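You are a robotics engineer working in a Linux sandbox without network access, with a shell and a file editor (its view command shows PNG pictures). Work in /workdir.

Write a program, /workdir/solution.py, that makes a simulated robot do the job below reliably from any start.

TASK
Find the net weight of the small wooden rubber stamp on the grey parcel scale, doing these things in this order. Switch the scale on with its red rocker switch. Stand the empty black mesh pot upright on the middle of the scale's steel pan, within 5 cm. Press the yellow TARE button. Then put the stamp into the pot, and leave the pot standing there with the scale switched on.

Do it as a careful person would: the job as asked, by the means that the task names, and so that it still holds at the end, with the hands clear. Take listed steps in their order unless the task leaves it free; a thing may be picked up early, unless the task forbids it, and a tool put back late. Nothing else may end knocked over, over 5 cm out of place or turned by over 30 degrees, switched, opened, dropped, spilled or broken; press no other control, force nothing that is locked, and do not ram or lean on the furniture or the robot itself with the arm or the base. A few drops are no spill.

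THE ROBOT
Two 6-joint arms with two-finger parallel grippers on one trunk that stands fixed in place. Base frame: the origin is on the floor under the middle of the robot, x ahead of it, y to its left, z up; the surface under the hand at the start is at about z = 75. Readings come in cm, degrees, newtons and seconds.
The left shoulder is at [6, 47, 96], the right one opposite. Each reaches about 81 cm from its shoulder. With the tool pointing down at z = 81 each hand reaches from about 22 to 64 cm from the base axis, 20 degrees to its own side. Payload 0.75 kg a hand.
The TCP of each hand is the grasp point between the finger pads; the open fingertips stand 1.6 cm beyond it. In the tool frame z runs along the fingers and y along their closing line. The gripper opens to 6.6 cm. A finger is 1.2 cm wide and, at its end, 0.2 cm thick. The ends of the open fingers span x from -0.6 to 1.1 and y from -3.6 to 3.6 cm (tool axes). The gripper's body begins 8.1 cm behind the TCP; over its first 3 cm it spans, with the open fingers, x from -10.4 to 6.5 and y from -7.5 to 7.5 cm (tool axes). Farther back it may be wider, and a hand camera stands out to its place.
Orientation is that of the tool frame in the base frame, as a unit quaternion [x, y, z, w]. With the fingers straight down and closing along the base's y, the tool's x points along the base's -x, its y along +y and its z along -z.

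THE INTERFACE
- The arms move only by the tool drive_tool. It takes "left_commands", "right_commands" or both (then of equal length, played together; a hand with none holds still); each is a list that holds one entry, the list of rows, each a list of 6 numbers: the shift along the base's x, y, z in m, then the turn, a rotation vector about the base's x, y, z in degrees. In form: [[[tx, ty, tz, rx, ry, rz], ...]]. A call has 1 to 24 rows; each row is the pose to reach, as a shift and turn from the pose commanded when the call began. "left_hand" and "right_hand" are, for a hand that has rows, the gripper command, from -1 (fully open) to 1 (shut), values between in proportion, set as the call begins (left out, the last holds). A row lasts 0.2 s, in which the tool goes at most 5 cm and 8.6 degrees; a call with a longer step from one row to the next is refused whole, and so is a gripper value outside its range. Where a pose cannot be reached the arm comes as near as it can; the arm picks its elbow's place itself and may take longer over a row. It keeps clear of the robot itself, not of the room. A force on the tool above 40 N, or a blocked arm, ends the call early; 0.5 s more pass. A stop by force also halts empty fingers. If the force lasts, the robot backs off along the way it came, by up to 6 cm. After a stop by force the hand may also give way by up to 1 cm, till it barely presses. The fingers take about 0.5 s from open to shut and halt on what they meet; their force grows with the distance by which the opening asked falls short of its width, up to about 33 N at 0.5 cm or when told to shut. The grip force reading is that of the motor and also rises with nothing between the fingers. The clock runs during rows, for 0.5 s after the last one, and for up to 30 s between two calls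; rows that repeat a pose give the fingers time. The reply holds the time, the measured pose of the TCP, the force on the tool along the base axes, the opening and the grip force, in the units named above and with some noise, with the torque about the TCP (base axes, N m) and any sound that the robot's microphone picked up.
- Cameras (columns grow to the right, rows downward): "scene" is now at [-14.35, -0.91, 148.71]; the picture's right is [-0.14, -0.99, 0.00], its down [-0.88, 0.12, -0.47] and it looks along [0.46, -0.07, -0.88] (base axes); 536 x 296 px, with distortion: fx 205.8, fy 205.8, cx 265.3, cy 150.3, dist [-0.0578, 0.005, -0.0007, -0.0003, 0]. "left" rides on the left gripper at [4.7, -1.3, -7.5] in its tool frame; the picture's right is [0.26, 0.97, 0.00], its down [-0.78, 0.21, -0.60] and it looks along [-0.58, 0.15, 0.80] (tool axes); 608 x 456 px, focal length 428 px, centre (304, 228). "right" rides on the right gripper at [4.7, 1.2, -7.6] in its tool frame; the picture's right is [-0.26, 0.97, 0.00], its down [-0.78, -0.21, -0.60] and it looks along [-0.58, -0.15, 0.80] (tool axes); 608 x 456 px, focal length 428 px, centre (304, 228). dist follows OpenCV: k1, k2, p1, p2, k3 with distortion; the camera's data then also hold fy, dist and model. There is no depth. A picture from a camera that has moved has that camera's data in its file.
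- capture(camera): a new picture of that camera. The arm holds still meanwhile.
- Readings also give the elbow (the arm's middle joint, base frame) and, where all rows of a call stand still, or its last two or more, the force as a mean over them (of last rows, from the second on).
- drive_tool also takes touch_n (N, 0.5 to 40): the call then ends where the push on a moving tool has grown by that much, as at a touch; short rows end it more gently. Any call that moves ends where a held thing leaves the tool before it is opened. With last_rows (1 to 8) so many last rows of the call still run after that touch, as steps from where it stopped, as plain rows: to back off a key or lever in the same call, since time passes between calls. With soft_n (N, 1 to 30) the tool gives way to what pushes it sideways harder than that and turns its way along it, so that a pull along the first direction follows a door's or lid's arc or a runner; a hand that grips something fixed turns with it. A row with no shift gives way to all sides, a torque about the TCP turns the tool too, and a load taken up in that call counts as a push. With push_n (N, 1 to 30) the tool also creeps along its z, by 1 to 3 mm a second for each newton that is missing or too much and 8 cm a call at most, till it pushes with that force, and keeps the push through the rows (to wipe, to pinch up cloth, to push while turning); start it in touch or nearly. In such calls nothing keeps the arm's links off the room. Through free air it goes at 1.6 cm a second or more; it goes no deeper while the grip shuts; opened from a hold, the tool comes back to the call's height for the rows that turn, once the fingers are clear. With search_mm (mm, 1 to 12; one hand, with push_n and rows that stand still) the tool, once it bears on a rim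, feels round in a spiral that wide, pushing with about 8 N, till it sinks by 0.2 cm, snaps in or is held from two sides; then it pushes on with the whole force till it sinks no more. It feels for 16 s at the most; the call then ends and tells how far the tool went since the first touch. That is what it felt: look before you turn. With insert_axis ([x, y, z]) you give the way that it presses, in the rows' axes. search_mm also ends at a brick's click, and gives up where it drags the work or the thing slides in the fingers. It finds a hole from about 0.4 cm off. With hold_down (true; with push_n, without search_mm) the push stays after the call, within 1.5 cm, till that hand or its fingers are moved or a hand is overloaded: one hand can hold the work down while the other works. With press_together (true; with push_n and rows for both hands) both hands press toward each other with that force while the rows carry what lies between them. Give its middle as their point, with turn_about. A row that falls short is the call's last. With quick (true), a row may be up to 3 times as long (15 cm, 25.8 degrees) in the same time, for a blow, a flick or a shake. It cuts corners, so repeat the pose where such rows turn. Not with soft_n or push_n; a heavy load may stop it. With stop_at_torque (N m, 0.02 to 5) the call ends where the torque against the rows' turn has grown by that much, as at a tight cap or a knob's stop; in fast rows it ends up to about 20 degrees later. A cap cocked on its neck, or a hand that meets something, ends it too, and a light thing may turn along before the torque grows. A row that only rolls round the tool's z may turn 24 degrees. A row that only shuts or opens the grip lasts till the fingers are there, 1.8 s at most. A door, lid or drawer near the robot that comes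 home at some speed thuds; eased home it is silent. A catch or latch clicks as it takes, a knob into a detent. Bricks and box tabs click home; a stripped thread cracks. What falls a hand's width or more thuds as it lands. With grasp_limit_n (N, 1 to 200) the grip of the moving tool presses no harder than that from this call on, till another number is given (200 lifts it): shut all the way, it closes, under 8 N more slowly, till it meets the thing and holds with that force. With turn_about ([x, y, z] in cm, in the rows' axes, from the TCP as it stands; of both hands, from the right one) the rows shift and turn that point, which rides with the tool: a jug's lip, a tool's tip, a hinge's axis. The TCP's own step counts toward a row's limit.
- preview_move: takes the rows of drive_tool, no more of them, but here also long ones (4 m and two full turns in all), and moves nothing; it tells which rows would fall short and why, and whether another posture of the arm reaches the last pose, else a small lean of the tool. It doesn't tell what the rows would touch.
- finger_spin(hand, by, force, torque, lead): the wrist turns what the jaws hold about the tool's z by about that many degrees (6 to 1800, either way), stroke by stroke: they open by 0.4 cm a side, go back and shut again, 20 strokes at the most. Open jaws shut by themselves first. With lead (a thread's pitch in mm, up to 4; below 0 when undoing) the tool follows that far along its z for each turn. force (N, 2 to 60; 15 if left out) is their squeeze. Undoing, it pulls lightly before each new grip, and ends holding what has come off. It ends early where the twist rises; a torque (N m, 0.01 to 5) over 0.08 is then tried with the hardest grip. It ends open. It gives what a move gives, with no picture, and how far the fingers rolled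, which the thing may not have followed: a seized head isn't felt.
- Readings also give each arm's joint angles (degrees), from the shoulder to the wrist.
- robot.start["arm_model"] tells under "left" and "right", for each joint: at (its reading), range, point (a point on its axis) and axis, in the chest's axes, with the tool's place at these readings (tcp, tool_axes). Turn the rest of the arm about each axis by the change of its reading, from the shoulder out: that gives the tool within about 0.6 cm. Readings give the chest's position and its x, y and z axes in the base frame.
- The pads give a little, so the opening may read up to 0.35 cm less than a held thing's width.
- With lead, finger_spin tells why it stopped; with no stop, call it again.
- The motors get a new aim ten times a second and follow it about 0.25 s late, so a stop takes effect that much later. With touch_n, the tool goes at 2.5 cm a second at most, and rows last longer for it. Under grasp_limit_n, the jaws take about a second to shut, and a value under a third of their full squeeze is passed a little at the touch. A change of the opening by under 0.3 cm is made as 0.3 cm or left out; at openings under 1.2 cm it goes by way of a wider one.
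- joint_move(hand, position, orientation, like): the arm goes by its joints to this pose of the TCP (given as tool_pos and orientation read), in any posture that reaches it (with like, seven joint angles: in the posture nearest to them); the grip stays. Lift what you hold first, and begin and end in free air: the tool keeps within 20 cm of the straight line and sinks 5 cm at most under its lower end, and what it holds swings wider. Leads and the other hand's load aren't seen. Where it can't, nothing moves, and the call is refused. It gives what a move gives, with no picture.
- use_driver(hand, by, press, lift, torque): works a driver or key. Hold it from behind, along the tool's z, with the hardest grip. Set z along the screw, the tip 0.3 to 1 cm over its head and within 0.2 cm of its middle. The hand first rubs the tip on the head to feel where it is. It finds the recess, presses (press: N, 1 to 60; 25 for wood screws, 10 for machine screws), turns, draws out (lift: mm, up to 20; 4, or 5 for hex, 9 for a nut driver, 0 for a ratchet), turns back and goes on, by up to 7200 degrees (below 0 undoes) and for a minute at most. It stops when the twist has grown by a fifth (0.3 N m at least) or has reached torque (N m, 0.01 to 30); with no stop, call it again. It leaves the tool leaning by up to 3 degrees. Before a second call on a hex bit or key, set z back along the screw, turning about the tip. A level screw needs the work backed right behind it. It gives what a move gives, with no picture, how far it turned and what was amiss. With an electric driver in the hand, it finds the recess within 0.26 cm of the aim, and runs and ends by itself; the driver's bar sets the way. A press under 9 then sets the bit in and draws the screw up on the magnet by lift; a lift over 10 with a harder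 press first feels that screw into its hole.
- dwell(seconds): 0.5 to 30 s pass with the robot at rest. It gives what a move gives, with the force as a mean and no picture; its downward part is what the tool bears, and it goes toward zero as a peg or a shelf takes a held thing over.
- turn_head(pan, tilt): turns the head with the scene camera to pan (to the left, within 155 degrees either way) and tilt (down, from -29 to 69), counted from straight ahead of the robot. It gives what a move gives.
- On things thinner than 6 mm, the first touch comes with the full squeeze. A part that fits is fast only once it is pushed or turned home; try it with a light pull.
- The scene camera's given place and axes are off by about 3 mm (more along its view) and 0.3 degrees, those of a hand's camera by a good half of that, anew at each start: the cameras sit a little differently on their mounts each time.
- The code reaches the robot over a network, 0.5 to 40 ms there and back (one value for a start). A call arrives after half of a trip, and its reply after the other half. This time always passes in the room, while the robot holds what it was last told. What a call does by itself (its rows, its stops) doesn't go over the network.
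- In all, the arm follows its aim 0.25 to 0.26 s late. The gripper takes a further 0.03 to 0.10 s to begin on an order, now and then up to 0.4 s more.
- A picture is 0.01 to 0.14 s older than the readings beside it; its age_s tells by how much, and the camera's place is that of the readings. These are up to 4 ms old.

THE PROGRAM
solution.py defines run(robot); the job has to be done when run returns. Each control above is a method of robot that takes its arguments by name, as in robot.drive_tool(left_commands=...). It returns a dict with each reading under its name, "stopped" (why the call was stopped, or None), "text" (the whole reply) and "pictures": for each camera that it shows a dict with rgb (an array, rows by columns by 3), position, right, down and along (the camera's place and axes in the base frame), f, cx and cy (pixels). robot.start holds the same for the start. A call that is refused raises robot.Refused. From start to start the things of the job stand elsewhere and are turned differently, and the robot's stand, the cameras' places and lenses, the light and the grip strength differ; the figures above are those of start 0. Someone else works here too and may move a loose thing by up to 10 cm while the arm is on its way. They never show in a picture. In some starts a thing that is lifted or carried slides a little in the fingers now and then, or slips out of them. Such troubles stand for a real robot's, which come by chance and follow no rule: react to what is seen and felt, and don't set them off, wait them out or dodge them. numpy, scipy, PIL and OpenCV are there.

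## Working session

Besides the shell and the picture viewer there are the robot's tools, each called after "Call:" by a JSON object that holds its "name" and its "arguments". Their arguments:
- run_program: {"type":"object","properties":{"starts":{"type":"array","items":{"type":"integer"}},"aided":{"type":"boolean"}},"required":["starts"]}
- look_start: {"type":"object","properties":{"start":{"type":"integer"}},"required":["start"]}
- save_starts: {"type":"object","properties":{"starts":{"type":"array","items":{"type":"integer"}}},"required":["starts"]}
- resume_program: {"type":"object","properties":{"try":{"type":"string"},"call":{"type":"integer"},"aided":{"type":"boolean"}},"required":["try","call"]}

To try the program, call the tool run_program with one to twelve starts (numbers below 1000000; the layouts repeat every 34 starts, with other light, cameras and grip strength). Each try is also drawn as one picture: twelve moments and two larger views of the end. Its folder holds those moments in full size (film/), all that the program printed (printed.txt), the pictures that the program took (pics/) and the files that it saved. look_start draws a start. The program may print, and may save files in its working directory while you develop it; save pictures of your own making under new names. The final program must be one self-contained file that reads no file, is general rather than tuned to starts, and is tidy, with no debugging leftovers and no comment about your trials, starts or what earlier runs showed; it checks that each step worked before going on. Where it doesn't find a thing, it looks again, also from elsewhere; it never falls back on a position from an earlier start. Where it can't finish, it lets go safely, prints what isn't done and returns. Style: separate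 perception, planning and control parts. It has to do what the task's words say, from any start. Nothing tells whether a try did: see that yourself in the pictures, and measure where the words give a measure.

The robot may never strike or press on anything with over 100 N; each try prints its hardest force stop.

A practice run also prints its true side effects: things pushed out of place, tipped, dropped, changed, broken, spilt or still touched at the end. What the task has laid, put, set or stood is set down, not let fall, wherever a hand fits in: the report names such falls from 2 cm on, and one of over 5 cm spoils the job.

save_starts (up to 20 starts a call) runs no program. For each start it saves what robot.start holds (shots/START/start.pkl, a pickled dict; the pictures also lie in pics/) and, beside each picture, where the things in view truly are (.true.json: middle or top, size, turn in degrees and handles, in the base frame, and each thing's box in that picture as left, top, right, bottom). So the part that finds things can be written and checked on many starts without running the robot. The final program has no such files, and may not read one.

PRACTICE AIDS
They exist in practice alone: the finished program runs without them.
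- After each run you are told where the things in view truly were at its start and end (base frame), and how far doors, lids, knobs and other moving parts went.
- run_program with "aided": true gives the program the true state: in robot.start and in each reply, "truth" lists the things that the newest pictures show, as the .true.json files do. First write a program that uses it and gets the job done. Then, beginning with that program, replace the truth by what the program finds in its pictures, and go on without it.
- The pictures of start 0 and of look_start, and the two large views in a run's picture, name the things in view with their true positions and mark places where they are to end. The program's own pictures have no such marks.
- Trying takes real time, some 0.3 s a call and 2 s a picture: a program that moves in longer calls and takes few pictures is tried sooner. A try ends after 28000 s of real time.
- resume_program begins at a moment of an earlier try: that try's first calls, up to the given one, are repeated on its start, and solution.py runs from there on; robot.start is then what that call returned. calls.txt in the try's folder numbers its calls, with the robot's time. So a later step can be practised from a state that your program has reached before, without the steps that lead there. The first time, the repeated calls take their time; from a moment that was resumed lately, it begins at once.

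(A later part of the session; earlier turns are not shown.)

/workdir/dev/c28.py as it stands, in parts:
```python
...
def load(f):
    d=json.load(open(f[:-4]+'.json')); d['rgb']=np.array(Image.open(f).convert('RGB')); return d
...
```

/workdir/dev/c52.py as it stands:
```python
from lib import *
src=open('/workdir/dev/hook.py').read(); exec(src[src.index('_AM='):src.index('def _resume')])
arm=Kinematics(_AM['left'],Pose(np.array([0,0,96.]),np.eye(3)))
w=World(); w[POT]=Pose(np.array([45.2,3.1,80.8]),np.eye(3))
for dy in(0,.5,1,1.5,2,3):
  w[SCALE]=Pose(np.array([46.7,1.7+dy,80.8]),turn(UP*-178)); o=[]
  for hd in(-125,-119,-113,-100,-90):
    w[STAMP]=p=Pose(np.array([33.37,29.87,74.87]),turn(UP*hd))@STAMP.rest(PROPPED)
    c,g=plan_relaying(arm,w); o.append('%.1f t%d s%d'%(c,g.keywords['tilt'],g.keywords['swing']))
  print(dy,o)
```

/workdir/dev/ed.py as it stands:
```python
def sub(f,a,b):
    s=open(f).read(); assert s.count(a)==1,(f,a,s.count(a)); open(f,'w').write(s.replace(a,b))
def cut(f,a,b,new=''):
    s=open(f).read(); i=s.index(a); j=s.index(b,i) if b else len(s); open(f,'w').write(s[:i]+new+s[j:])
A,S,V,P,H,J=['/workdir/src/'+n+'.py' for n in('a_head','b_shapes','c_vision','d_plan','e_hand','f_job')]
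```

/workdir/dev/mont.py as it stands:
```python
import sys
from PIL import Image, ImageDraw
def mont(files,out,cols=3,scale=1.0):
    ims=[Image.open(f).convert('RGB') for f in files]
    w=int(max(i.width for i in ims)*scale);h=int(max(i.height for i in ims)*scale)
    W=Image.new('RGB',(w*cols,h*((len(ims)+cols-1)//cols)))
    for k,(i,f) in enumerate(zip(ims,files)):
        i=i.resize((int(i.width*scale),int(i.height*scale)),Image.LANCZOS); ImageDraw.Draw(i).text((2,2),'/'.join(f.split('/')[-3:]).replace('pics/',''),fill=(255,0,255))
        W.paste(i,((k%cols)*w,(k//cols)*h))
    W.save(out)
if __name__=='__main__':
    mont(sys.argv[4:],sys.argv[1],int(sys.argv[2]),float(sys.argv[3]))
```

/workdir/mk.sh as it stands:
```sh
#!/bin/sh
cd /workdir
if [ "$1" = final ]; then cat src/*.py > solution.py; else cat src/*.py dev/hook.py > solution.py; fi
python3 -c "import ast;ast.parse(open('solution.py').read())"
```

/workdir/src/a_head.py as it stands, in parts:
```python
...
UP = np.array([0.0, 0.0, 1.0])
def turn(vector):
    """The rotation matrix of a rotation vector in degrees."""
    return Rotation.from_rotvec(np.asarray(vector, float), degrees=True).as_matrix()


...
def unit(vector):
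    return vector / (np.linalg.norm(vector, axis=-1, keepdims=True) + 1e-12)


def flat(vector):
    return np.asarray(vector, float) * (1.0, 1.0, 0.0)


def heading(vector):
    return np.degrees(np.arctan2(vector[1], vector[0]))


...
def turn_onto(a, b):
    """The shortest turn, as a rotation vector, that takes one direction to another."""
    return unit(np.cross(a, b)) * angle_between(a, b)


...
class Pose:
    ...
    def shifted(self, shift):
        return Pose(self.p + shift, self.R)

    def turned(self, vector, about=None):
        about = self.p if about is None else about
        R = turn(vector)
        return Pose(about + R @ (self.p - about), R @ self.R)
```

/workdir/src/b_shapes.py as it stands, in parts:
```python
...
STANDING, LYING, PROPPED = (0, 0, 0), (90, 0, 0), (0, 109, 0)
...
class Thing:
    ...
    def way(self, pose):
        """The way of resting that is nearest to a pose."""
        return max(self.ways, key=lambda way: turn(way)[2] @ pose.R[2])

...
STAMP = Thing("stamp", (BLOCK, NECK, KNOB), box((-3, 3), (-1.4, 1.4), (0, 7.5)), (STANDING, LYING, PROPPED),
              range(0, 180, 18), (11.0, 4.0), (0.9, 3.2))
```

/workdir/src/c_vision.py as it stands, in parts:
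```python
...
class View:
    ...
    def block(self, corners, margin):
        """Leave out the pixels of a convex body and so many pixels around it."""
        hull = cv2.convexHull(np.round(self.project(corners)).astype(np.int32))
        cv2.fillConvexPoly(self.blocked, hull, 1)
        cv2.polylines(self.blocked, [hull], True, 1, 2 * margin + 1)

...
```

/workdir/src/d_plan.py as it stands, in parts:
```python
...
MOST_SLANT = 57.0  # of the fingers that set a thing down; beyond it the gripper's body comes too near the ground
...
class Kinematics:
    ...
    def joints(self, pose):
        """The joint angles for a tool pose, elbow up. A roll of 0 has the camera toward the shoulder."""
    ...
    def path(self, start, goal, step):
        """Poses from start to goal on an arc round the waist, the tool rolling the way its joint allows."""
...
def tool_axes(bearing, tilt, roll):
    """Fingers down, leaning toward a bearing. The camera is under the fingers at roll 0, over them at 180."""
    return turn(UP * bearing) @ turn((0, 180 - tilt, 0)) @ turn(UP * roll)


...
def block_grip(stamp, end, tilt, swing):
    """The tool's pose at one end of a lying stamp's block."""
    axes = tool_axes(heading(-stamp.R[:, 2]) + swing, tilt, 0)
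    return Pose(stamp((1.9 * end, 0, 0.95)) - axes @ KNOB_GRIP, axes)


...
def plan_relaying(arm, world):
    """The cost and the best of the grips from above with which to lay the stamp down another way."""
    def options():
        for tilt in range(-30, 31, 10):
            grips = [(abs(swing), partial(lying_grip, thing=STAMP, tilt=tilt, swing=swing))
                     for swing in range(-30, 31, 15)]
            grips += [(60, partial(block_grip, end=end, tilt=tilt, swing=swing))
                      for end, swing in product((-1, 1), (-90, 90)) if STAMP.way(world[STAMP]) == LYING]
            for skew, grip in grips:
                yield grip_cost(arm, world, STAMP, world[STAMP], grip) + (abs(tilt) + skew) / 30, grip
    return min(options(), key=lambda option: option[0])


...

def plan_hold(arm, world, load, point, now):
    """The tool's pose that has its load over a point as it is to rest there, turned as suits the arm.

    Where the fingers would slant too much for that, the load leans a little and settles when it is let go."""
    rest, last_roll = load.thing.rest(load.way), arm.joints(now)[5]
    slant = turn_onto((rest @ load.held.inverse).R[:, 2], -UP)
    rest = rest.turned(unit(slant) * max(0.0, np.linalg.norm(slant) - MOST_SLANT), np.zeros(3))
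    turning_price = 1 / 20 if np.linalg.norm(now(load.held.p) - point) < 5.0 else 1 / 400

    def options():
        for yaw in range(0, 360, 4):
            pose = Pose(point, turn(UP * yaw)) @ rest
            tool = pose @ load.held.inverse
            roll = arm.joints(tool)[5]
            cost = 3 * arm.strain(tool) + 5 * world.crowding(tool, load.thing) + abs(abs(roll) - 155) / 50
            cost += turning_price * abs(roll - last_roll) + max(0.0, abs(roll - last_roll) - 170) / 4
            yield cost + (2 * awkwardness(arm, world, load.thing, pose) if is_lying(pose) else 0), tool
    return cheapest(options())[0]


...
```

```bash
cd /workdir && cat > dev/e62.py <<'EOF'
import sys; sys.path.insert(0,'/workdir/dev')
from ed import *
sub(P,'''    """The tool's pose at one end of a lying stamp's block."""
    axes = tool_axes(heading(-stamp.R[:, 2]) + swing, tilt, 0)
''','''    """The tool's pose at one end of a lying stamp's block, the fingers square to its faces."""
    axis = stamp.R[:, 2]
    axes = turn(turn_onto(flat(axis), axis)) @ tool_axes(heading(-axis) + swing, tilt, 0)
''')
sub(P,'''lay the stamp down another way."""
    def options():''','''lay the stamp down another way."""
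    free_ends = (-1,) if STAMP.way(world[STAMP]) == PROPPED else (-1, 1)

    def options():''')
sub(P,"for end, swing in product((-1, 1), (-90, 90)) if STAMP.way(world[STAMP]) == LYING]","for end, swing in product(free_ends, (-90, 90))]")
EOF
python3 dev/e62.py && ./mk.sh && (cd dev; python3 c52.py) && grep -n -B8 'PROP2' runs/052_start9/trace.txt | grep '#' | tail -2 | cut -c1-100; awk '/PROP2/{f=1} f&&/^ #/{print; exit}' runs/052_start9/trace.txt | cut -c1-60; awk '/^ #/{l=$0} /PROP2/{print l; exit}' runs/052_start9/trace.txt | cut -c1-60
```

```text
0 ['1.0 t0 s30', '1.0 t0 s30', '0.9 t-10 s15', '0.5 t0 s15', '0.0 t0 s0']
0.5 ['2.0 t0 s-90', '1.0 t0 s30', '2.0 t0 s-90', '2.0 t0 s-90', '2.0 t0 s-90']
1 ['2.0 t0 s-90', '2.0 t0 s-90', '2.0 t0 s-90', '2.0 t0 s-90', '2.0 t0 s-90']
1.5 ['2.0 t0 s-90', '2.0 t0 s-90', '2.0 t0 s-90', '2.0 t0 s-90', '2.0 t0 s-90']
2 ['2.0 t0 s-90', '2.0 t0 s-90', '2.0 t0 s-90', '2.0 t0 s-90', '2.0 t0 s-90']
3 ['2.0 t0 s-90', '2.0 t0 s-90', '2.0 t0 s-90', '2.0 t0 s-90', '2.0 t0 s-90']
156- #94 t=212.7 l n=18 d=[  0.04 -11.12  -8.09]  -> [28.87, 33.5, 97.95] F [-9.4, 5.5, -2.2] op 6.5
 #96 t=224.8 l n=7 d=[-0.07 10.9   7.75]  -> [28.94, 43.9, 1
 #94 t=212.7 l n=18 d=[  0.04 -11.12  -8.09]  -> [28.87, 33.
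```

Call:
{"name": "resume_program", "arguments": {"try": "052_start9", "call": 96}}

```text
start 9: the program ran to its end; ended at 816 s after 268 calls; force stops 0; side effects: none; picture: runs/053_start9/film.png
truly, at the start (base frame, cm): scale switch middle [33.5, 17.6, 79.5], turned to -8.0 degrees (shut -8.0, open 8.0); pen pot middle [47.9, -29.4, 79.9], turned 147.0 degrees; scale platter top [46.7, 1.7, 80.8], turned -178.0 degrees; tare button middle [39.9, 17.9, 79.5], slid to -0.0 (shut 0.0, open 0.3); rubber stamp middle [34.7, 30.5, 78.7], turned -165.0 degrees; parcel scale middle [46.6, 4.7, 77.9], turned -178.0 degrees; sleeve snippet middle [60.8, 28.6, 75.1], turned -90.0 degrees
truly, at the end (base frame, cm): scale switch middle [33.4, 17.6, 79.5], turned to 8.0 degrees (shut -8.0, open 8.0); pen pot middle [45.7, 2.5, 85.7], turned -155.0 degrees; tare button middle [39.9, 17.9, 79.5], slid to -0.0 (shut 0.0, open 0.3); rubber stamp middle [45.8, 2.5, 84.9], turned -115.0 degrees; marker pen middle [45.0, 50.0, 75.9], turned -90.0 degrees
truly, parts that move: scale switch turns from -8 (shut) to 8 (open) degrees: -8 at the start, -8 to 8 on the way, 8 at the end; tare button slides from 0 (shut) to 3 (open) mm: -0 at the start, -0 to 2.8 on the way, -0 at the end; pressure roller turns from 0 (shut) to 360 (open) degrees: 0 at the start, 0 to 0 on the way, 0 at the end; tape hub turns from 0 (shut) to 360 (open) degrees: 0 at the start, 0 to 0 on the way, 0 at the end
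Setback: the pot has slipped out of the fingers.
Setback: the stamp isn't where it was seen.
Setback: the left hand has come down on something.
The stamp's net weight is 35 g.
```

```bash
cd /workdir && grep -v 'scene\|LOCATED scale\|LOCATED pot\|PRINT\|   ->' runs/053_start9/trace.txt | awk '/STAND_UP/{n++} n>=1' | sed 's/true None.*//' | cut -c1-128 | head -100
```

```text
STAND_UP stamp left cost 2001.3 {'tilt': 35, 'wall': 0}
 #121 t=505.5 l n=24 d=[-1.37 10.04 -0.6 ]  -> [29.68, 33.56, 96.83] F [-9.8, 6.8, -2.8] op 6.59 0.1 e102 
 #122 t=507.0 l n=5 d=[ 0.12 -0.01 -5.84]  -> [30.0, 33.55, 91.34] F [1.4, -0.9, 5.8] op 6.59 0.2 e108 
fit017_knob find_close #123 score 0.65 block 0.65/1.00 knob 1.00/0.06 p [35.73 33.39 78.87] lean 111.8 
 #124 t=509.4 l n=7 d=[ 0.57  0.18 -6.43]  -> [30.61, 33.73, 84.96] F [2.3, -2.1, 6.9] op 6.59 0.0 e118 
fit018_knob find_close #125 score 0.50 block 0.43/1.00 knob 0.71/0.14 p [35.66 33.57 79.15] lean 111.7 
SETBACK the stamp isn't where it was seen
 #126 t=511.8 l n=7 d=[ 0.16 -0.16 12.94]  -> [30.59, 33.75, 96.65] F [1.1, 1.1, -9.4] op 6.59 0.1 e107 
 #127 t=514.2 l n=9 d=[-1.71 10.6   8.31]  -> [29.09, 44.11, 105.22] F [1.9, -2.0, -9.3] op 6.59 0.1 e104 
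 #135 t=561.5 l n=9 d=[  0.12 -11.22  -7.74]  -> [28.9, 33.17, 98.08] F [-9.7, 6.5, -2.5] op 6.59 0.1 e104 
LOCATED stamp [33.51 30.06 75.99] lean 110 yaw 66 
STAND_UP stamp left cost 2000.9 {'tilt': 35, 'wall': 0}
 #137 t=577.9 l n=22 d=[  3.97 -10.07  -1.07]  -> [32.88, 23.12, 96.89] F [-7.2, 7.4, -0.9] op 6.59 0.0 e94 
 #138 t=579.6 l n=6 d=[-0.11  0.22 -8.48]  -> [32.99, 23.02, 88.84] F [1.6, -3.0, 6.6] op 6.59 0.1 e103 
fit019_knob find_close #139 score 0.84 block 0.68/1.00 knob 1.00/1.00 p [35.19 32.77 78.91] lean 107.3 
 #140 t=582.1 l n=7 d=[-0.31 -0.21 -7.66]  -> [32.8, 22.9, 81.06] F [2.5, -2.3, 6.2] op 6.59 0.1 e105 
 #141 t=583.7 l n=5 d=[ 0.2  -0.16  1.08]  -> [32.78, 23.05, 80.98] F [7.0, -4.9, -6.8] op 6.59 0.1 e105 
 #142 t=585.2 l n=5 d=[ 0.54 -0.44  1.17]  -> [32.89, 22.83, 81.73] F [-1.2, 1.5, -10.6] op 6.59 0.0 e105 
fit020_knob find_close #143 score 0.84 block 0.69/1.00 knob 1.00/1.00 p [35.4  32.85 78.72] lean 106.9 
 #144 t=587.0 l n=3 d=[0. 0. 0.] g=-0.15 -> [32.9, 22.84, 81.8] F [1.1, 0.1, -9.1] op 3.79 0.0 e105 
 #145 t=589.1 l n=8 d=[-0.25  5.15 -1.75]  -> [32.85, 27.61, 80.52] F [9.9, -9.3, -6.8] op 3.79 0.1 e113 
 #146 t=590.7 l n=5 d=[-0.3   0.39 -1.03]  -> [32.92, 27.78, 80.43] F [4.0, -4.0, 4.7] op 3.79 0.0 e114 
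fit021_knob find_close #147 score 0.80 block 0.69/0.47 knob 0.90/1.00 p [35.74 32.78 78.9 ] lean 110.2 
 #148 t=592.8 l n=6 d=[ 0.65 -0.05 -2.65]  -> [33.3, 27.93, 77.78] F [-5.8, 2.9, 5.4] op 3.79 0.0 e114 
 #149 t=594.3 l n=5 d=[-0.2  -0.13 -0.12]  -> [33.11, 27.85, 77.63] F [-10.3, 7.4, 3.2] op 3.79 0.1 e114 
 #150 t=595.6 l n=3 d=[0. 0. 0.] g=1.00 -> [33.11, 27.87, 77.6] F [-8.7, 6.7, 4.3] op 2.54 33.1 e114 
 #151 t=597.4 l n=6 d=[ 0.33 -0.22  8.84]  -> [33.19, 27.79, 85.28] F [-1.2, 0.4, -10.3] op 2.54 32.7 e110 
fit022_knob find_held #152 score 0.74 block 0.67/0.33 knob 0.82/0.59 p [34.97 33.33 86.42] lean 108.0 
   HELD [-5.4  -2.16 -1.14] moved [-0.67  0.81  0.15] turned [ 6.35  5.68 -5.41]
 #153 t=599.3 l n=5 d=[ 0.1  -0.06  7.16]  -> [33.48, 27.58, 92.52] F [1.8, -1.7, -9.2] op 2.54 33.0 e103 
 #154 t=605.0 l n=24 d=[ 0.04  4.73 -4.13]  -> [33.68, 32.08, 88.77] F [12.2, -7.6, -2.8] op 2.54 33.2 e113 
 #155 t=605.9 l n=2 d=[0. 0. 0.]  -> [33.65, 32.09, 88.79] F [12.8, -7.5, -2.5] op 2.54 33.2 e113 
 #156 t=609.1 l n=12 d=[  1.94  -1.33 -10.16]  -> [35.28, 30.89, 79.32] F [-10.2, 4.1, 4.3] op 2.54 33.1 e114 
fit023_knob find_held #157 score 0.70 block 0.60/0.36 knob 0.80/0.59 p [29.99 28.86 80.53] lean 109.7 
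   HELD [-5.32 -2.08 -0.98] moved [0.08 0.08 0.16] turned [-0.62  0.55 -1.51]
 #158 t=611.3 l n=5 d=[ 0.19 -0.33 -0.92]  -> [35.56, 30.76, 78.32] F [-8.6, 5.3, 5.0] op 2.54 32.8 e113 
fit024_knob find_held #159 score 0.74 block 0.67/0.36 knob 0.82/0.60 p [30.21 28.79 79.53] lean 109.6 
   HELD [-5.36 -2.05 -1.02] moved [-0.03  0.03 -0.04] turned [ 0.08 -0.28  0.01]
 #160 t=612.9 l n=3 d=[-0.22  0.09 -0.53]  -> [35.54, 30.71, 77.94] F [-5.8, 3.5, 4.2] op 2.54 32.5 e113 
 #161 t=614.0 l n=3 d=[ 0.01  0.03 -0.25]  -> [35.5, 30.73, 77.66] F [-3.8, 2.1, 5.4] op 2.54 33.2 e113 
 #162 t=615.2 l n=3 d=[ 0.04  0.02 -0.25]  -> [35.57, 30.68, 77.59] F [-6.9, 4.1, 10.9] op 2.54 33.0 e113 
 #163 t=616.3 l n=3 d=[-0.01  0.05 -0.25]  -> [35.66, 30.63, 77.6] F [-5.9, 3.3, 15.0] op 2.54 33.1 e113 
 #164 t=617.6 l n=3 d=[0. 0. 0.] g=-0.86 -> [35.76, 30.61, 77.3] F [1.8, -1.2, 6.3] op 6.14 0.0 e113 
 #165 t=619.2 l n=5 d=[ 0.61 -0.26  7.05]  -> [35.65, 30.68, 83.03] F [-1.6, 0.9, -10.6] op 6.14 0.1 e111 
 #166 t=620.3 l n=3 d=[0. 0. 0.] g=-1.00 -> [35.88, 30.63, 83.2] F [0.4, -0.3, -8.9] op 6.6 0.0 e111 
 #167 t=622.4 l n=8 d=[-0.21  0.14 13.94]  -> [35.87, 30.6, 96.88] F [0.2, -0.1, -8.8] op 6.6 0.1 e98 
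 #168 t=624.4 l n=7 d=[-7.29 13.7   7.74]  -> [29.22, 44.03, 105.65] F [12.0, -2.6, 3.9] op 6.6 0.0 e103 
 #176 t=671.8 l n=10 d=[ 8.49 -8.86 -8.53]  -> [37.41, 35.51, 97.53] F [-0.3, 1.6, 5.9] op 6.6 0.1 e112 
LOCATED stamp [32.75 28.89 75.11] lean 113 yaw -160 
STAND_UP stamp left cost 0.0 {'tilt': 35, 'wall': 0}
 #178 t=684.5 l n=7 d=[ 2.5  -4.   -0.65]  -> [39.75, 31.57, 96.39] F [-12.8, 5.6, -3.6] op 6.6 0.1 e84 
 #179 t=686.3 l n=6 d=[-0.03  0.21 -8.87]  -> [39.89, 31.53, 87.93] F [3.8, -0.7, 4.4] op 6.6 0.1 e92 
fit025_knob find_close #180 score 0.75 block 0.80/1.00 knob 0.70/1.00 p [30.16 28.04 79.44] lean 117.1 
 #181 t=688.7 l n=7 d=[ 0.37  0.47 -6.46]  -> [39.85, 32.07, 81.18] F [-15.2, 3.0, 1.9] op 6.6 0.2 e85 
 #182 t=690.3 l n=5 d=[ 0.68 -0.11  1.29]  -> [40.21, 31.99, 81.52] F [-4.5, -0.2, -5.8] op 6.6 0.0 e84 
fit026_knob find_close #183 score 0.80 block 0.60/1.00 knob 1.00/1.00 p [30.39 27.89 79.07] lean 107.9 
 #184 t=692.0 l n=3 d=[0. 0. 0.] g=-0.15 -> [40.22, 31.98, 81.51] F [3.5, -1.0, -3.6] op 3.8 0.1 e84 
 #185 t=694.0 l n=7 d=[-3.59 -1.38 -2.44]  -> [37.54, 30.61, 80.27] F [2.5, -0.4, 3.7] op 3.8 0.0 e87 
fit027_knob find_close #186 score 0.75 block 0.54/1.00 knob 0.96/1.00 p [30.47 28.07 79.07] lean 107.6 
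 #187 t=696.0 l n=6 d=[-1.25 -0.36 -2.23]  -> [36.27, 30.31, 78.12] F [3.2, 0.6, 4.6] op 3.8 0.0 e90 
 #188 t=697.3 l n=3 d=[0. 0. 0.] g=1.00 -> [36.21, 30.26, 78.13] F [2.5, 0.1, 4.6] op 2.62 33.2 e90 
 #189 t=699.1 l n=6 d=[ 0.64 -0.15  8.71]  -> [36.11, 30.2, 85.31] F [-1.6, -0.8, -9.8] op 2.62 32.9 e89 
fit028_knob find_held #190 score 0.68 block 0.55/0.97 knob 0.81/0.58 p [30.47 28.03 86.27] lean 108.3 
   HELD [-5.48  0.    2.73] moved [ 0.16  0.02 -0.06] turned [ 0.11 -0.18  0.03]
 #191 t=701.0 l n=5 d=[-0.1   0.03  7.08]  -> [36.23, 30.15, 92.33] F [-0.2, -0.1, -9.4] op 2.62 32.3 e85 
 #192 t=704.6 l n=15 d=[-2.31  0.13 -1.01]  -> [34.34, 30.1, 92.95] F [3.0, -1.0, 7.1] op 2.62 32.8 e131 
 #193 t=709.9 l n=24 d=[-0.63 -0.69 -6.14]  -> [33.25, 29.59, 86.53] F [-12.0, 1.9, -0.3] op 2.62 33.0 e122 
 #194 t=713.3 l n=14 d=[-0.47 -0.24 -3.31]  -> [32.79, 29.31, 83.23] F [-11.4, 0.5, 4.0] op 2.62 33.2 e109 
 #195 t=714.4 l n=3 d=[ 0.36 -0.01  0.48]  -> [33.04, 29.26, 83.11] F [3.4, -1.5, -6.5] op 2.62 33.1 e109 
fit029_knob find_held #196 score 0.93 block 0.99/0.93 knob 0.87/0.69 p [33.08 29.39 76.89] lean 10.9 
   HELD [-5.33 -0.06  3.22] moved [ 0.15 -0.06  0.49] turned [0.18 4.25 0.12]
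 #197 t=716.5 l n=6 d=[-0.02  0.45 -1.36]  -> [33.32, 29.64, 82.82] F [-10.0, 2.3, 10.9] op 2.62 32.9 e106 
 #198 t=718.1 l n=5 d=[-0.14  0.07 -0.44]  -> [33.5, 29.69, 82.72] F [-7.5, 3.0, 16.3] op 2.62 33.5 e106 
SETBACK the left hand has come down on something
 #199 t=719.8 l n=6 d=[ 0.38 -0.05 10.82]  -> [33.43, 29.82, 91.73] F [-1.4, 0.6, -10.3] op 2.62 33.4 e104 
 #200 t=721.8 l n=7 d=[-0.49  0.07 -9.36]  -> [33.28, 29.78, 83.58] F [3.8, -0.3, 4.6] op 2.62 33.1 e109 
fit030_knob find_held #201 score 0.93 block 0.99/1.00 knob 0.87/0.67 p [33.22 29.68 77.33] lean 8.4 
   HELD [-5.13  0.08  3.57] moved [0.2  0.14 0.35] turned [-0.67  3.94 -1.04]
 #202 t=723.8 l n=5 d=[ 0.32  0.36 -1.14]  -> [33.45, 30.14, 82.62] F [-10.3, 1.7, 11.4] op 2.62 33.1 e107 
fit031_knob find_held #203 score 0.92 block 0.99/1.00 knob 0.85/0.68 p [33.15 29.76 76.38] lean 5.3 
   HELD [-4.99  0.19  3.77] moved [0.14 0.11 0.2 ] turned [-0.57  2.05 -0.85]
 #204 t=725.3 l n=3 d=[ 0.12  0.   -0.35]  -> [33.7, 30.15, 82.49] F [-11.0, 2.4, 15.5] op 2.59 33.6 e106 
 #205 t=726.4 l n=3 d=[-0.15 -0.01 -0.25]  -> [33.74, 30.19, 82.46] F [0.0, 4.4, 15.4] op 2.59 33.4 e106 
 #206 t=727.7 l n=3 d=[0. 0. 0.] g=-0.88 -> [33.62, 30.21, 81.84] F [-1.0, 0.5, 5.3] op 6.19 0.0 e106 
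 #207 t=729.3 l n=5 d=[ 0.41 -0.03  7.03]  -> [33.54, 30.22, 87.81] F [-0.4, -0.6, -9.5] op 6.19 0.1 e106 
 #208 t=731.0 l n=3 d=[0. 0. 0.] g=-1.00 -> [33.54, 30.22, 87.83] F [2.8, -0.6, -0.9] op 6.59 0.1 e106 
 #209 t=732.8 l n=6 d=[-0.16  0.05  9.33]  -> [33.7, 30.2, 97.06] F [-0.7, 0.2, -8.9] op 6.59 0.1 e101 
 #210 t=736.3 l n=15 d=[-4.71 13.95  8.16]  -> [29.16, 44.09, 105.56] F [1.7, 1.1, -9.0] op 6.59 0.0 e103 
LOCATED stamp [33.02 30.23 75.01] lean 0 yaw 62 
 #214 t=742.3 l n=17 d=[  3.8  -13.3   -9.34]  -> [32.99, 30.85, 97.17] F [1.1, 0.7, 7.8] op 6.59 0.0 e113 
 #215 t=743.6 l n=4 d=[-0.16  0.05 -4.44]  -> [32.74, 30.86, 92.73] F [0.3, -0.8, 7.7] op 6.59 0.0 e119 
fit032_knob find_close #216 score 0.83 block 1.00/1.00 knob 0.67/1.00 p [32.25 29.61 75.7 ] lean 3.1 
 #217 t=746.0 l n=7 d=[-0.03 -0.67 -6.3 ]  -> [32.83, 30.22, 86.41] F [3.4, 0.1, 6.8] op 6.59 0.1 e122 
fit033_knob find_close #218 score 0.80 block 0.59/1.00 knob 1.00/1.00 p [33.11 29.55 74.89] lean 2.8 
 #219 t=748.0 l n=5 d=[-0.17  0.68 -0.84]  -> [32.62, 30.76, 85.6] F [2.3, -1.3, 7.7] op 6.59 0.1 e125 
fit034_knob find_close #220 score 0.76 block 0.52/1.00 knob 1.00/1.00 p [33.03 29.96 74.98] lean 0.5 
 #221 t=750.3 l n=7 d=[-0.05 -0.3  -3.86]  -> [32.64, 30.55, 81.69] F [0.4, 0.9, 5.4] op 6.59 0.2 e126 
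 #222 t=751.9 l n=5 d=[ 0.75 -0.14  1.09]  -> [32.65, 30.58, 81.76] F [2.7, -0.2, -9.3] op 6.59 0.0 e126 
 #223 t=753.4 l n=5 d=[ 0.26 -0.1   0.16]  -> [32.85, 30.59, 81.86] F [-2.3, -0.1, -9.9] op 6.59 0.0 e126 
fit035_knob find_close #224 score 0.73 block 0.74/1.00 knob 0.72/1.00 p [33.15 29.8  75.19] lean 0.7 
```

```bash
cd /workdir && python3 dev/mont.py m0.png 2 0.8 runs/053_start9/fit017_knob.jpg runs/053_start9/fit018_knob.jpg
```

```text
(no output)
```

View /workdir/m0.png

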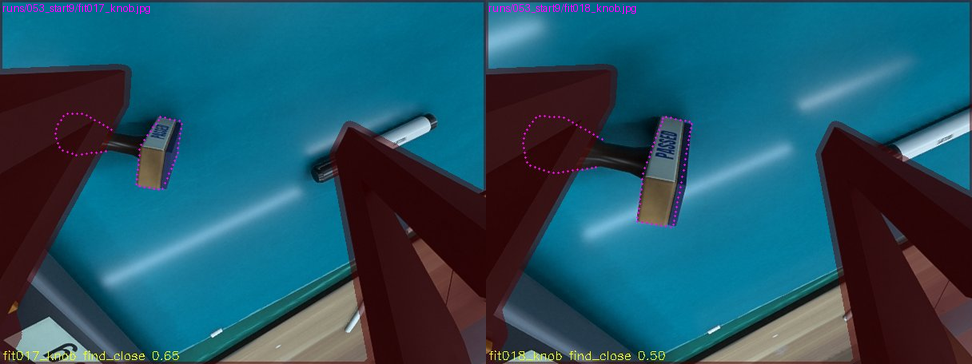

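```bash
cd /workdir && cat > dev/e63.py <<'EOF'
import sys; sys.path.insert(0,'/workdir/dev')
from ed import *
sub(P,'''    """The tool's pose at one end of a lying stamp's block, the fingers square to its faces."""
    axis = stamp.R[:, 2]
    axes = turn(turn_onto(flat(axis), axis)) @ tool_axes(heading(-axis) + swing, tilt, 0)
''','''    """The tool's pose at one end of a lying stamp's block."""
    axes = tool_axes(heading(-stamp.R[:, 2]) + swing, tilt, 0)
''')
sub(P,'''def plan_hold(arm, world, load, point, now):
    """The tool's pose that has its load over a point as it is to rest there, turned as suits the arm.

    Where the fingers would slant too much for that, the load leans a little and settles when it is let go."""
    rest, last_roll = load.thing.rest(load.way), arm.joints(now)[5]
    slant = turn_onto((rest @ load.held.inverse).R[:, 2], -UP)
    rest = rest.turned(unit(slant) * max(0.0, np.linalg.norm(slant) - MOST_SLANT), np.zeros(3))
''','''def landing(load):
    """A load as it meets the ground: at rest, or tipped on its foot's edge where the fingers would slant too much."""
    rest = load.thing.rest(load.way)
    slant = turn_onto((rest @ load.held.inverse).R[:, 2], -UP)
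    tip = max(0.0, np.linalg.norm(slant) - MOST_SLANT)
    return rest.turned(tip * unit(slant)).shifted(UP * load.thing.bounds[:, 0].max() * np.sin(np.radians(tip)))


def plan_hold(arm, world, load, point, now):
    """The tool's pose that has its load over a point as it is to land there, turned as suits the arm."""
    rest, last_roll = landing(load), arm.joints(now)[5]
''')
EOF
python3 dev/e63.py && ./mk.sh
```

```text
(no output)
```

Call:
{"name": "resume_program", "arguments": {"try": "052_start9", "call": 96}}

```text
start 9: the program ran to its end; ended at 2941 s after 632 calls; force stops 0; side effects: stamp on the floor; picture: runs/054_start9/film.png
truly, at the start (base frame, cm): scale switch middle [33.5, 17.6, 79.5], turned to -8.0 degrees (shut -8.0, open 8.0); pen pot middle [47.9, -29.4, 79.9], turned 147.0 degrees; scale platter top [46.7, 1.7, 80.8], turned -178.0 degrees; tare button middle [39.9, 17.9, 79.5], slid to -0.0 (shut 0.0, open 0.3); rubber stamp middle [34.7, 30.5, 78.7], turned -165.0 degrees; parcel scale middle [46.6, 4.7, 77.9], turned -178.0 degrees; sleeve snippet middle [60.8, 28.6, 75.1], turned -90.0 degrees
truly, at the end (base frame, cm): scale switch middle [33.4, 17.6, 79.5], turned to 8.0 degrees (shut -8.0, open 8.0); pen pot middle [45.2, 2.3, 85.7], turned 164.0 degrees; scale platter top [46.7, 1.7, 80.8], turned -178.0 degrees; tare button middle [39.9, 17.9, 79.5], slid to -0.0 (shut 0.0, open 0.3); marker pen middle [45.0, 50.0, 75.9], turned -90.0 degrees
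truly, parts that move: scale switch turns from -8 (shut) to 8 (open) degrees: -8 at the start, -8 to 8 on the way, 8 at the end; tare button slides from 0 (shut) to 3 (open) mm: -0 at the start, -0 to 2.5 on the way, -0 at the end; pressure roller turns from 0 (shut) to 360 (open) degrees: 0 at the start, 0 to 0 on the way, 0 at the end; tape hub turns from 0 (shut) to 360 (open) degrees: 0 at the start, 0 to 0 on the way, 0 at the end; tape brake turns from 0 (shut) to 7 (open) degrees: -0 at the start, -0 to -0 on the way, -0 at the end
Setback: the stamp isn't where it was seen.
Setback: the stamp has slipped out of the fingers.
Setback: the stamp isn't where it was seen.
Setback: the left arm can't get to its place.
Setback: the stamp can't be found.
Setback: the stamp can't be found.
Setback: the stamp can't be found.
Setback: the stamp can't be found.
Setback: the stamp can't be found.
Setback: the stamp can't be found.
Setback: the stamp can't be found.
Setback: the stamp can't be found.
Setback: the stamp can't be found.
Not done: putting the stamp into the pot.
```

```bash
cd /workdir && grep -v 'scene\|LOCATED scale\|LOCATED pot\|PRINT\|   ->' runs/054_start9/trace.txt | awk '/STAND_UP/{n++} /be found/{exit} n>=1' | sed 's/true None.*//; s/ t=[0-9.]* l//; s/  */ /g' | cut -c1-170 | head -92
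```

```text
STAND_UP stamp left cost 2001.3 {'tilt': 35, 'wall': 0}
 #107 n=24 d=[-1.29 10.19 -0.88] -> [29.68, 33.89, 96.62] F [-11.9, 4.8, -5.0] op 6.6 0.1 e103 
 #108 n=1 d=[0. 0. 0.] -> [29.68, 33.89, 96.62] F [-11.9, 4.7, -3.5] op 6.6 0.0 e103 
 #109 n=5 d=[-0. -0.08 -5.5 ] -> [29.96, 33.74, 91.44] F [2.0, -0.4, 6.7] op 6.6 0.0 e108 
fit013_knob find_close #110 score 0.86 block 0.73/1.00 knob 1.00/1.00 p [35.33 33.17 79.36] lean 110.0 
 #111 n=7 d=[ 0.33 0.26 -5.9 ] -> [30.3, 33.91, 85.66] F [1.8, -0.8, 7.1] op 6.6 0.1 e119 
fit014_knob find_close #112 score 0.82 block 0.64/1.00 knob 1.00/0.75 p [35.48 33.26 78.97] lean 109.8 
 #113 n=3 d=[0. 0. 0.] g=-0.15 -> [30.3, 33.91, 85.66] F [-0.4, -0.2, 5.0] op 3.8 0.1 e119 
 #114 n=8 d=[ 5.08 -2.29 -1.73] -> [34.89, 31.79, 83.55] F [-11.4, 4.6, 2.8] op 3.8 0.1 e112 
 #115 n=5 d=[ 0.41 -0.27 1.03] -> [35.07, 31.81, 83.54] F [3.1, 0.5, -7.6] op 3.8 0.0 e112 
 #116 n=5 d=[-0.05 -0.07 0.29] -> [35.09, 31.74, 83.78] F [-1.3, 1.6, -10.9] op 3.8 0.1 e112 
fit015_knob find_close #117 score 0.80 block 0.66/1.00 knob 0.94/0.89 p [35.56 32.9 79.06] lean 109.6 
 #118 n=6 d=[-0.51 -0.03 -3.56] -> [35.33, 31.29, 81.66] F [3.2, -0.3, 6.3] op 3.8 0.1 e112 
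 #119 n=5 d=[-0.09 0.2 -0.22] -> [35.06, 31.43, 81.39] F [2.3, -2.1, 7.0] op 3.8 0.2 e113 
 #120 n=3 d=[0. 0. 0.] g=1.00 -> [35.15, 31.54, 81.39] F [0.1, 1.1, 6.2] op 1.69 33.2 e113 
 #121 n=6 d=[ 0.35 -0.19 8.7 ] -> [34.94, 31.54, 88.72] F [-0.2, 0.0, -10.7] op 1.69 33.2 e109 
 HELD [0.17 1.54 2.33] moved [0. 0. 0.] turned [0. 0. 0.]
 #123 n=23 d=[-3.93 -2.35 2.96] -> [31.32, 29.36, 91.71] F [1.0, 0.2, -10.0] op 1.69 33.4 e108 
 #124 n=7 d=[-0.05 -0.05 -9.61] -> [31.54, 28.91, 83.53] F [1.6, -0.4, 6.4] op 1.69 32.8 e116 
 HELD [0.17 1.54 2.33] moved [0. 0. 0.] turned [0. 0. 0.]
 #126 n=5 d=[-0.06 0.22 -1.54] -> [31.4, 29.05, 81.9] F [1.3, -2.6, 6.0] op 1.69 33.1 e117 
 HELD [0.17 1.54 2.33] moved [0. 0. 0.] turned [0. 0. 0.]
 #128 n=3 d=[-0.07 0.05 -0.37] -> [31.34, 29.11, 81.5] F [0.9, -2.6, 6.5] op 1.69 33.0 e118 
 #129 n=3 d=[ 0.04 -0.04 -0.25] -> [31.43, 29.05, 81.43] F [0.2, 0.1, 11.4] op 1.68 33.1 e118 
 #130 n=3 d=[0. 0. 0.] g=-0.60 -> [31.37, 29.08, 81.23] F [0.7, -0.9, 7.4] op 5.29 0.0 e118 
 #131 n=5 d=[ 0.42 -0.34 7.01] -> [31.28, 29.16, 87.0] F [-1.4, 0.1, -10.5] op 5.28 0.0 e114 
 #132 n=3 d=[0. 0. 0.] g=-1.00 -> [31.27, 29.13, 87.05] F [-0.3, -1.8, -9.1] op 6.58 0.0 e114 
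 #133 n=6 d=[-0.16 0.11 9.98] -> [31.4, 29.03, 96.91] F [0.8, -2.0, -9.0] op 6.58 0.0 e104 
 #134 n=7 d=[-2.5 15.18 8.08] -> [29.19, 44.16, 105.37] F [1.5, -2.3, -9.9] op 6.58 0.2 e104 
LOCATED stamp [33.32 29.72 74.99] lean 0 yaw 31 
 #140 n=10 d=[ 4.2 -13.96 -9.13] -> [33.36, 30.3, 97.32] F [1.9, 0.7, 7.1] op 6.58 0.1 e113 
 #141 n=4 d=[-0.24 0.04 -4.39] -> [33.18, 30.27, 92.9] F [1.8, 1.2, 8.0] op 6.58 0.1 e118 
fit016_knob find_close #142 score 0.36 block 0.54/1.00 knob 0.17/1.00 p [34.24 29.95 75.78] lean 2.5 
SETBACK the stamp isn't where it was seen
 #143 n=4 d=[ 0.14 -0.09 5.29] -> [33.07, 30.22, 96.9] F [1.4, 1.5, -9.8] op 6.58 0.0 e113 
 #144 n=10 d=[-4.31 14.07 8. ] -> [28.92, 44.02, 105.19] F [2.1, -2.8, -9.0] op 6.58 0.1 e104 
 #152 n=20 d=[ -0.06 -10.5 -7.81] -> [28.66, 33.85, 97.98] F [-10.9, 7.3, -3.1] op 6.58 0.0 e104 
LOCATED stamp [33.48 30.6 75.88] lean 112 yaw -154 
STAND_UP stamp left cost 0.0 {'tilt': 35, 'wall': 0}
 #154 n=21 d=[11.86 0.23 -1.32] -> [40.48, 33.9, 96.54] F [-15.3, 3.9, -4.9] op 6.58 0.1 e84 
 #155 n=5 d=[-0.34 0.02 -8.53] -> [40.47, 34.01, 88.39] F [2.4, -1.1, 5.2] op 6.58 0.0 e93 
fit017_knob find_close #156 score 0.80 block 0.89/1.00 knob 0.71/1.00 p [31.09 28.09 78.89] lean 112.3 
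 #157 n=7 d=[ 0.39 -0.72 -7.75] -> [40.41, 33.28, 80.35] F [-11.0, 1.4, 3.4] op 6.58 0.1 e86 
 #158 n=5 d=[ 0.44 -0.26 1.1 ] -> [40.56, 33.25, 80.51] F [-6.3, 2.3, -4.7] op 6.58 0.1 e85 
 #159 n=5 d=[ 0.09 -0.07 0.82] -> [40.87, 33.09, 81.06] F [16.8, -3.3, -6.4] op 6.58 0.1 e85 
fit018_knob find_close #160 score 0.83 block 0.66/1.00 knob 1.00/1.00 p [31.58 28.12 79.04] lean 107.9 
 #161 n=5 d=[0.97 0.17 1.23] -> [41.41, 33.08, 82.13] F [-1.1, -0.6, -7.9] op 6.58 0.1 e84 
fit019_knob find_close #162 score 0.86 block 0.73/1.00 knob 1.00/1.00 p [31.56 28.13 79.05] lean 106.7 
 #163 n=3 d=[0. 0. 0.] g=-0.15 -> [41.51, 33.12, 82.23] F [7.9, -2.0, -6.2] op 3.78 0.1 e84 
 #164 n=7 d=[-4.03 -1.59 -3.2 ] -> [38.45, 31.58, 80.44] F [2.7, 0.0, 4.4] op 3.78 0.0 e87 
fit020_knob find_close #165 score 0.80 block 0.61/1.00 knob 0.98/1.00 p [31.62 28.28 79.06] lean 107.4 
 #166 n=6 d=[-1.32 -0.52 -2.36] -> [37.03, 31.0, 78.16] F [4.2, -0.6, 4.9] op 3.78 0.1 e90 
 #167 n=3 d=[0. 0. 0.] g=1.00 -> [37.02, 31.0, 78.16] F [-0.1, -0.1, 4.6] op 2.62 32.8 e90 
 #168 n=6 d=[ 0.49 -0.14 8.66] -> [36.81, 31.0, 85.42] F [-1.1, 0.6, -1.1] op 0.0 25.8 e90 stopped in row 6 (left hand): the held thing left the tool; the commanded pose 
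SETBACK the stamp has slipped out of the fingers
 #169 n=3 d=[0. 0. 0.] g=0.03 -> [36.81, 31.0, 85.42] F [-0.7, -0.3, -0.3] op 3.2 0.1 e90 
 #170 n=7 d=[ 0.04 -0.04 12.24] -> [36.86, 31.0, 96.56] F [-0.7, -0.6, -8.5] op 3.2 0.1 e81 
 #171 n=3 d=[0. 0. 0.] g=-1.00 -> [36.86, 31.0, 96.58] F [-0.9, -0.4, 0.2] op 6.6 0.1 e81 
 #172 n=10 d=[-8.2 13.16 7.97] -> [29.2, 44.02, 105.81] F [11.8, 0.1, 4.1] op 6.6 0.2 e103 
 #180 n=7 d=[11.9 -6.22 -8.61] -> [40.78, 37.99, 97.47] F [-0.8, 1.8, 5.5] op 6.6 0.0 e107 
LOCATED stamp [36.81 30.84 74.94] lean 92 yaw 76 
STAND_UP stamp left cost 1070.0 {'tilt': 35, 'wall': 0}
 #182 n=6 d=[ 3.07 -7.75 -0.68] -> [43.62, 30.2, 96.43] F [-13.5, 6.2, -3.9] op 6.6 0.1 e84 
 #183 n=6 d=[ 0.07 0.34 -8.91] -> [43.92, 30.13, 87.96] F [2.6, -0.6, 5.4] op 6.6 0.1 e92 
fit021_knob find_close #184 score 0.90 block 0.91/1.00 knob 0.90/1.00 p [33.52 32.2 77.2 ] lean 89.3 
 #185 n=7 d=[ 0.55 0.69 -5.82] -> [43.9, 31.16, 81.77] F [-12.8, 4.5, 2.7] op 6.6 0.2 e93 
 #186 n=5 d=[ 0.48 -0.24 0.81] -> [44.38, 30.97, 82.13] F [-9.9, 3.4, -0.9] op 6.6 0.0 e92 
fit022_knob find_close #187 score 0.90 block 0.89/1.00 knob 0.90/1.00 p [33.79 32.19 77.03] lean 89.8 
 #188 n=3 d=[0. 0. 0.] g=-0.15 -> [44.39, 30.96, 82.14] F [-9.9, 4.0, 0.1] op 3.8 0.1 e92 
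 #189 n=8 d=[-4.95 -0.39 -1.23] -> [39.66, 30.8, 80.44] F [14.8, -5.2, -5.6] op 3.8 0.0 e103 
fit023_knob find_close #190 score 0.88 block 0.84/0.60 knob 0.91/1.00 p [33.69 32.52 76.83] lean 89.9 
 #191 n=6 d=[-0.48 0.72 -3.78] -> [39.46, 31.07, 77.92] F [2.4, -1.6, 6.3] op 3.8 0.2 e105 
 #192 n=3 d=[0. 0. 0.] g=1.00 -> [39.45, 31.07, 77.9] F [-4.9, 1.9, 4.3] op 2.54 32.9 e105 
 #193 n=6 d=[ 0.57 -0.26 9.08] -> [39.38, 31.16, 85.36] F [-1.4, -0.5, -9.8] op 2.54 32.6 e102 
 HELD [-5.71 -1.71 1.05] moved [0. 0. 0.] turned [0. 0. 0.]
 #195 n=5 d=[-0.11 0.05 7.01] -> [39.58, 31.05, 92.3] F [-0.7, -0.2, -9.1] op 2.54 33.0 e96 
 #196 n=8 d=[-4.14 -0.66 -3.66] -> [35.75, 30.52, 89.39] F [15.4, -5.9, -1.8] op 2.54 33.2 e106 
 #197 n=7 d=[ -0.55 0.13 -10.47] -> [35.26, 30.34, 79.9] F [2.2, -2.8, 6.2] op 2.54 32.8 e113 
fit024_knob find_held #198 score 0.76 block 0.69/0.52 knob 0.84/0.65 p [29.64 28.74 78.7 ] lean 89.4 
 HELD [-5.59 -1.76 1.11] moved [ 0.12 -0.06 0.06] turned [-0.15 -0.04 0.53]
 #199 n=5 d=[ 0.26 0.13 -1.14] -> [35.34, 30.56, 78.66] F [-1.3, 0.1, 6.0] op 2.54 33.0 e113 
fit025_knob find_held #200 score 0.80 block 0.81/0.52 knob 0.78/0.64 p [29.85 28.52 77.5 ] lean 89.5 
 HELD [-5.6 -1.75 1.11] moved [-0.01 0.01 -0. ] turned [-0.09 0.23 -0.01]
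 #201 n=3 d=[ 0.03 -0.02 -0.32] -> [35.43, 30.55, 78.38] F [0.1, -0.5, 5.8] op 2.54 33.1 e113 
 #202 n=3 d=[-0.05 0.01 -0.25] -> [35.45, 30.52, 78.19] F [0.7, -1.9, 6.1] op 2.54 33.3 e113 
 #203 n=3 d=[-0.07 0.02 -0.25] -> [35.4, 30.54, 77.98] F [-0.1, -2.2, 5.8] op 2.54 33.3 e113 
 #204 n=3 d=[-0.04 0.01 -0.25] -> [35.46, 30.54, 77.89] F [0.5, -0.7, 12.1] op 2.54 33.1 e113 
 #205 n=3 d=[0. 0. 0.] g=-0.86 -> [35.4, 30.57, 77.62] F [0.5, -0.3, 6.3] op 6.14 0.0 e113 
 #206 n=5 d=[ 0.4 -0.23 7.05] -> [35.03, 30.77, 83.34] F [-1.5, -0.7, -11.0] op 6.14 0.0 e112 
 #207 n=3 d=[0. 0. 0.] g=-1.00 -> [35.04, 30.77, 83.36] F [0.6, 0.3, -9.1] op 6.6 0.1 e112 
 #208 n=8 d=[-0.24 0.1 13.71] -> [35.35, 30.57, 97.1] F [0.6, 0.6, -9.5] op 6.6 0.1 e98 
 #209 n=7 d=[-6.5 13.52 7.74] -> [29.48, 43.9, 105.8] F [12.1, -2.4, 4.7] op 6.6 0.2 e103 
```

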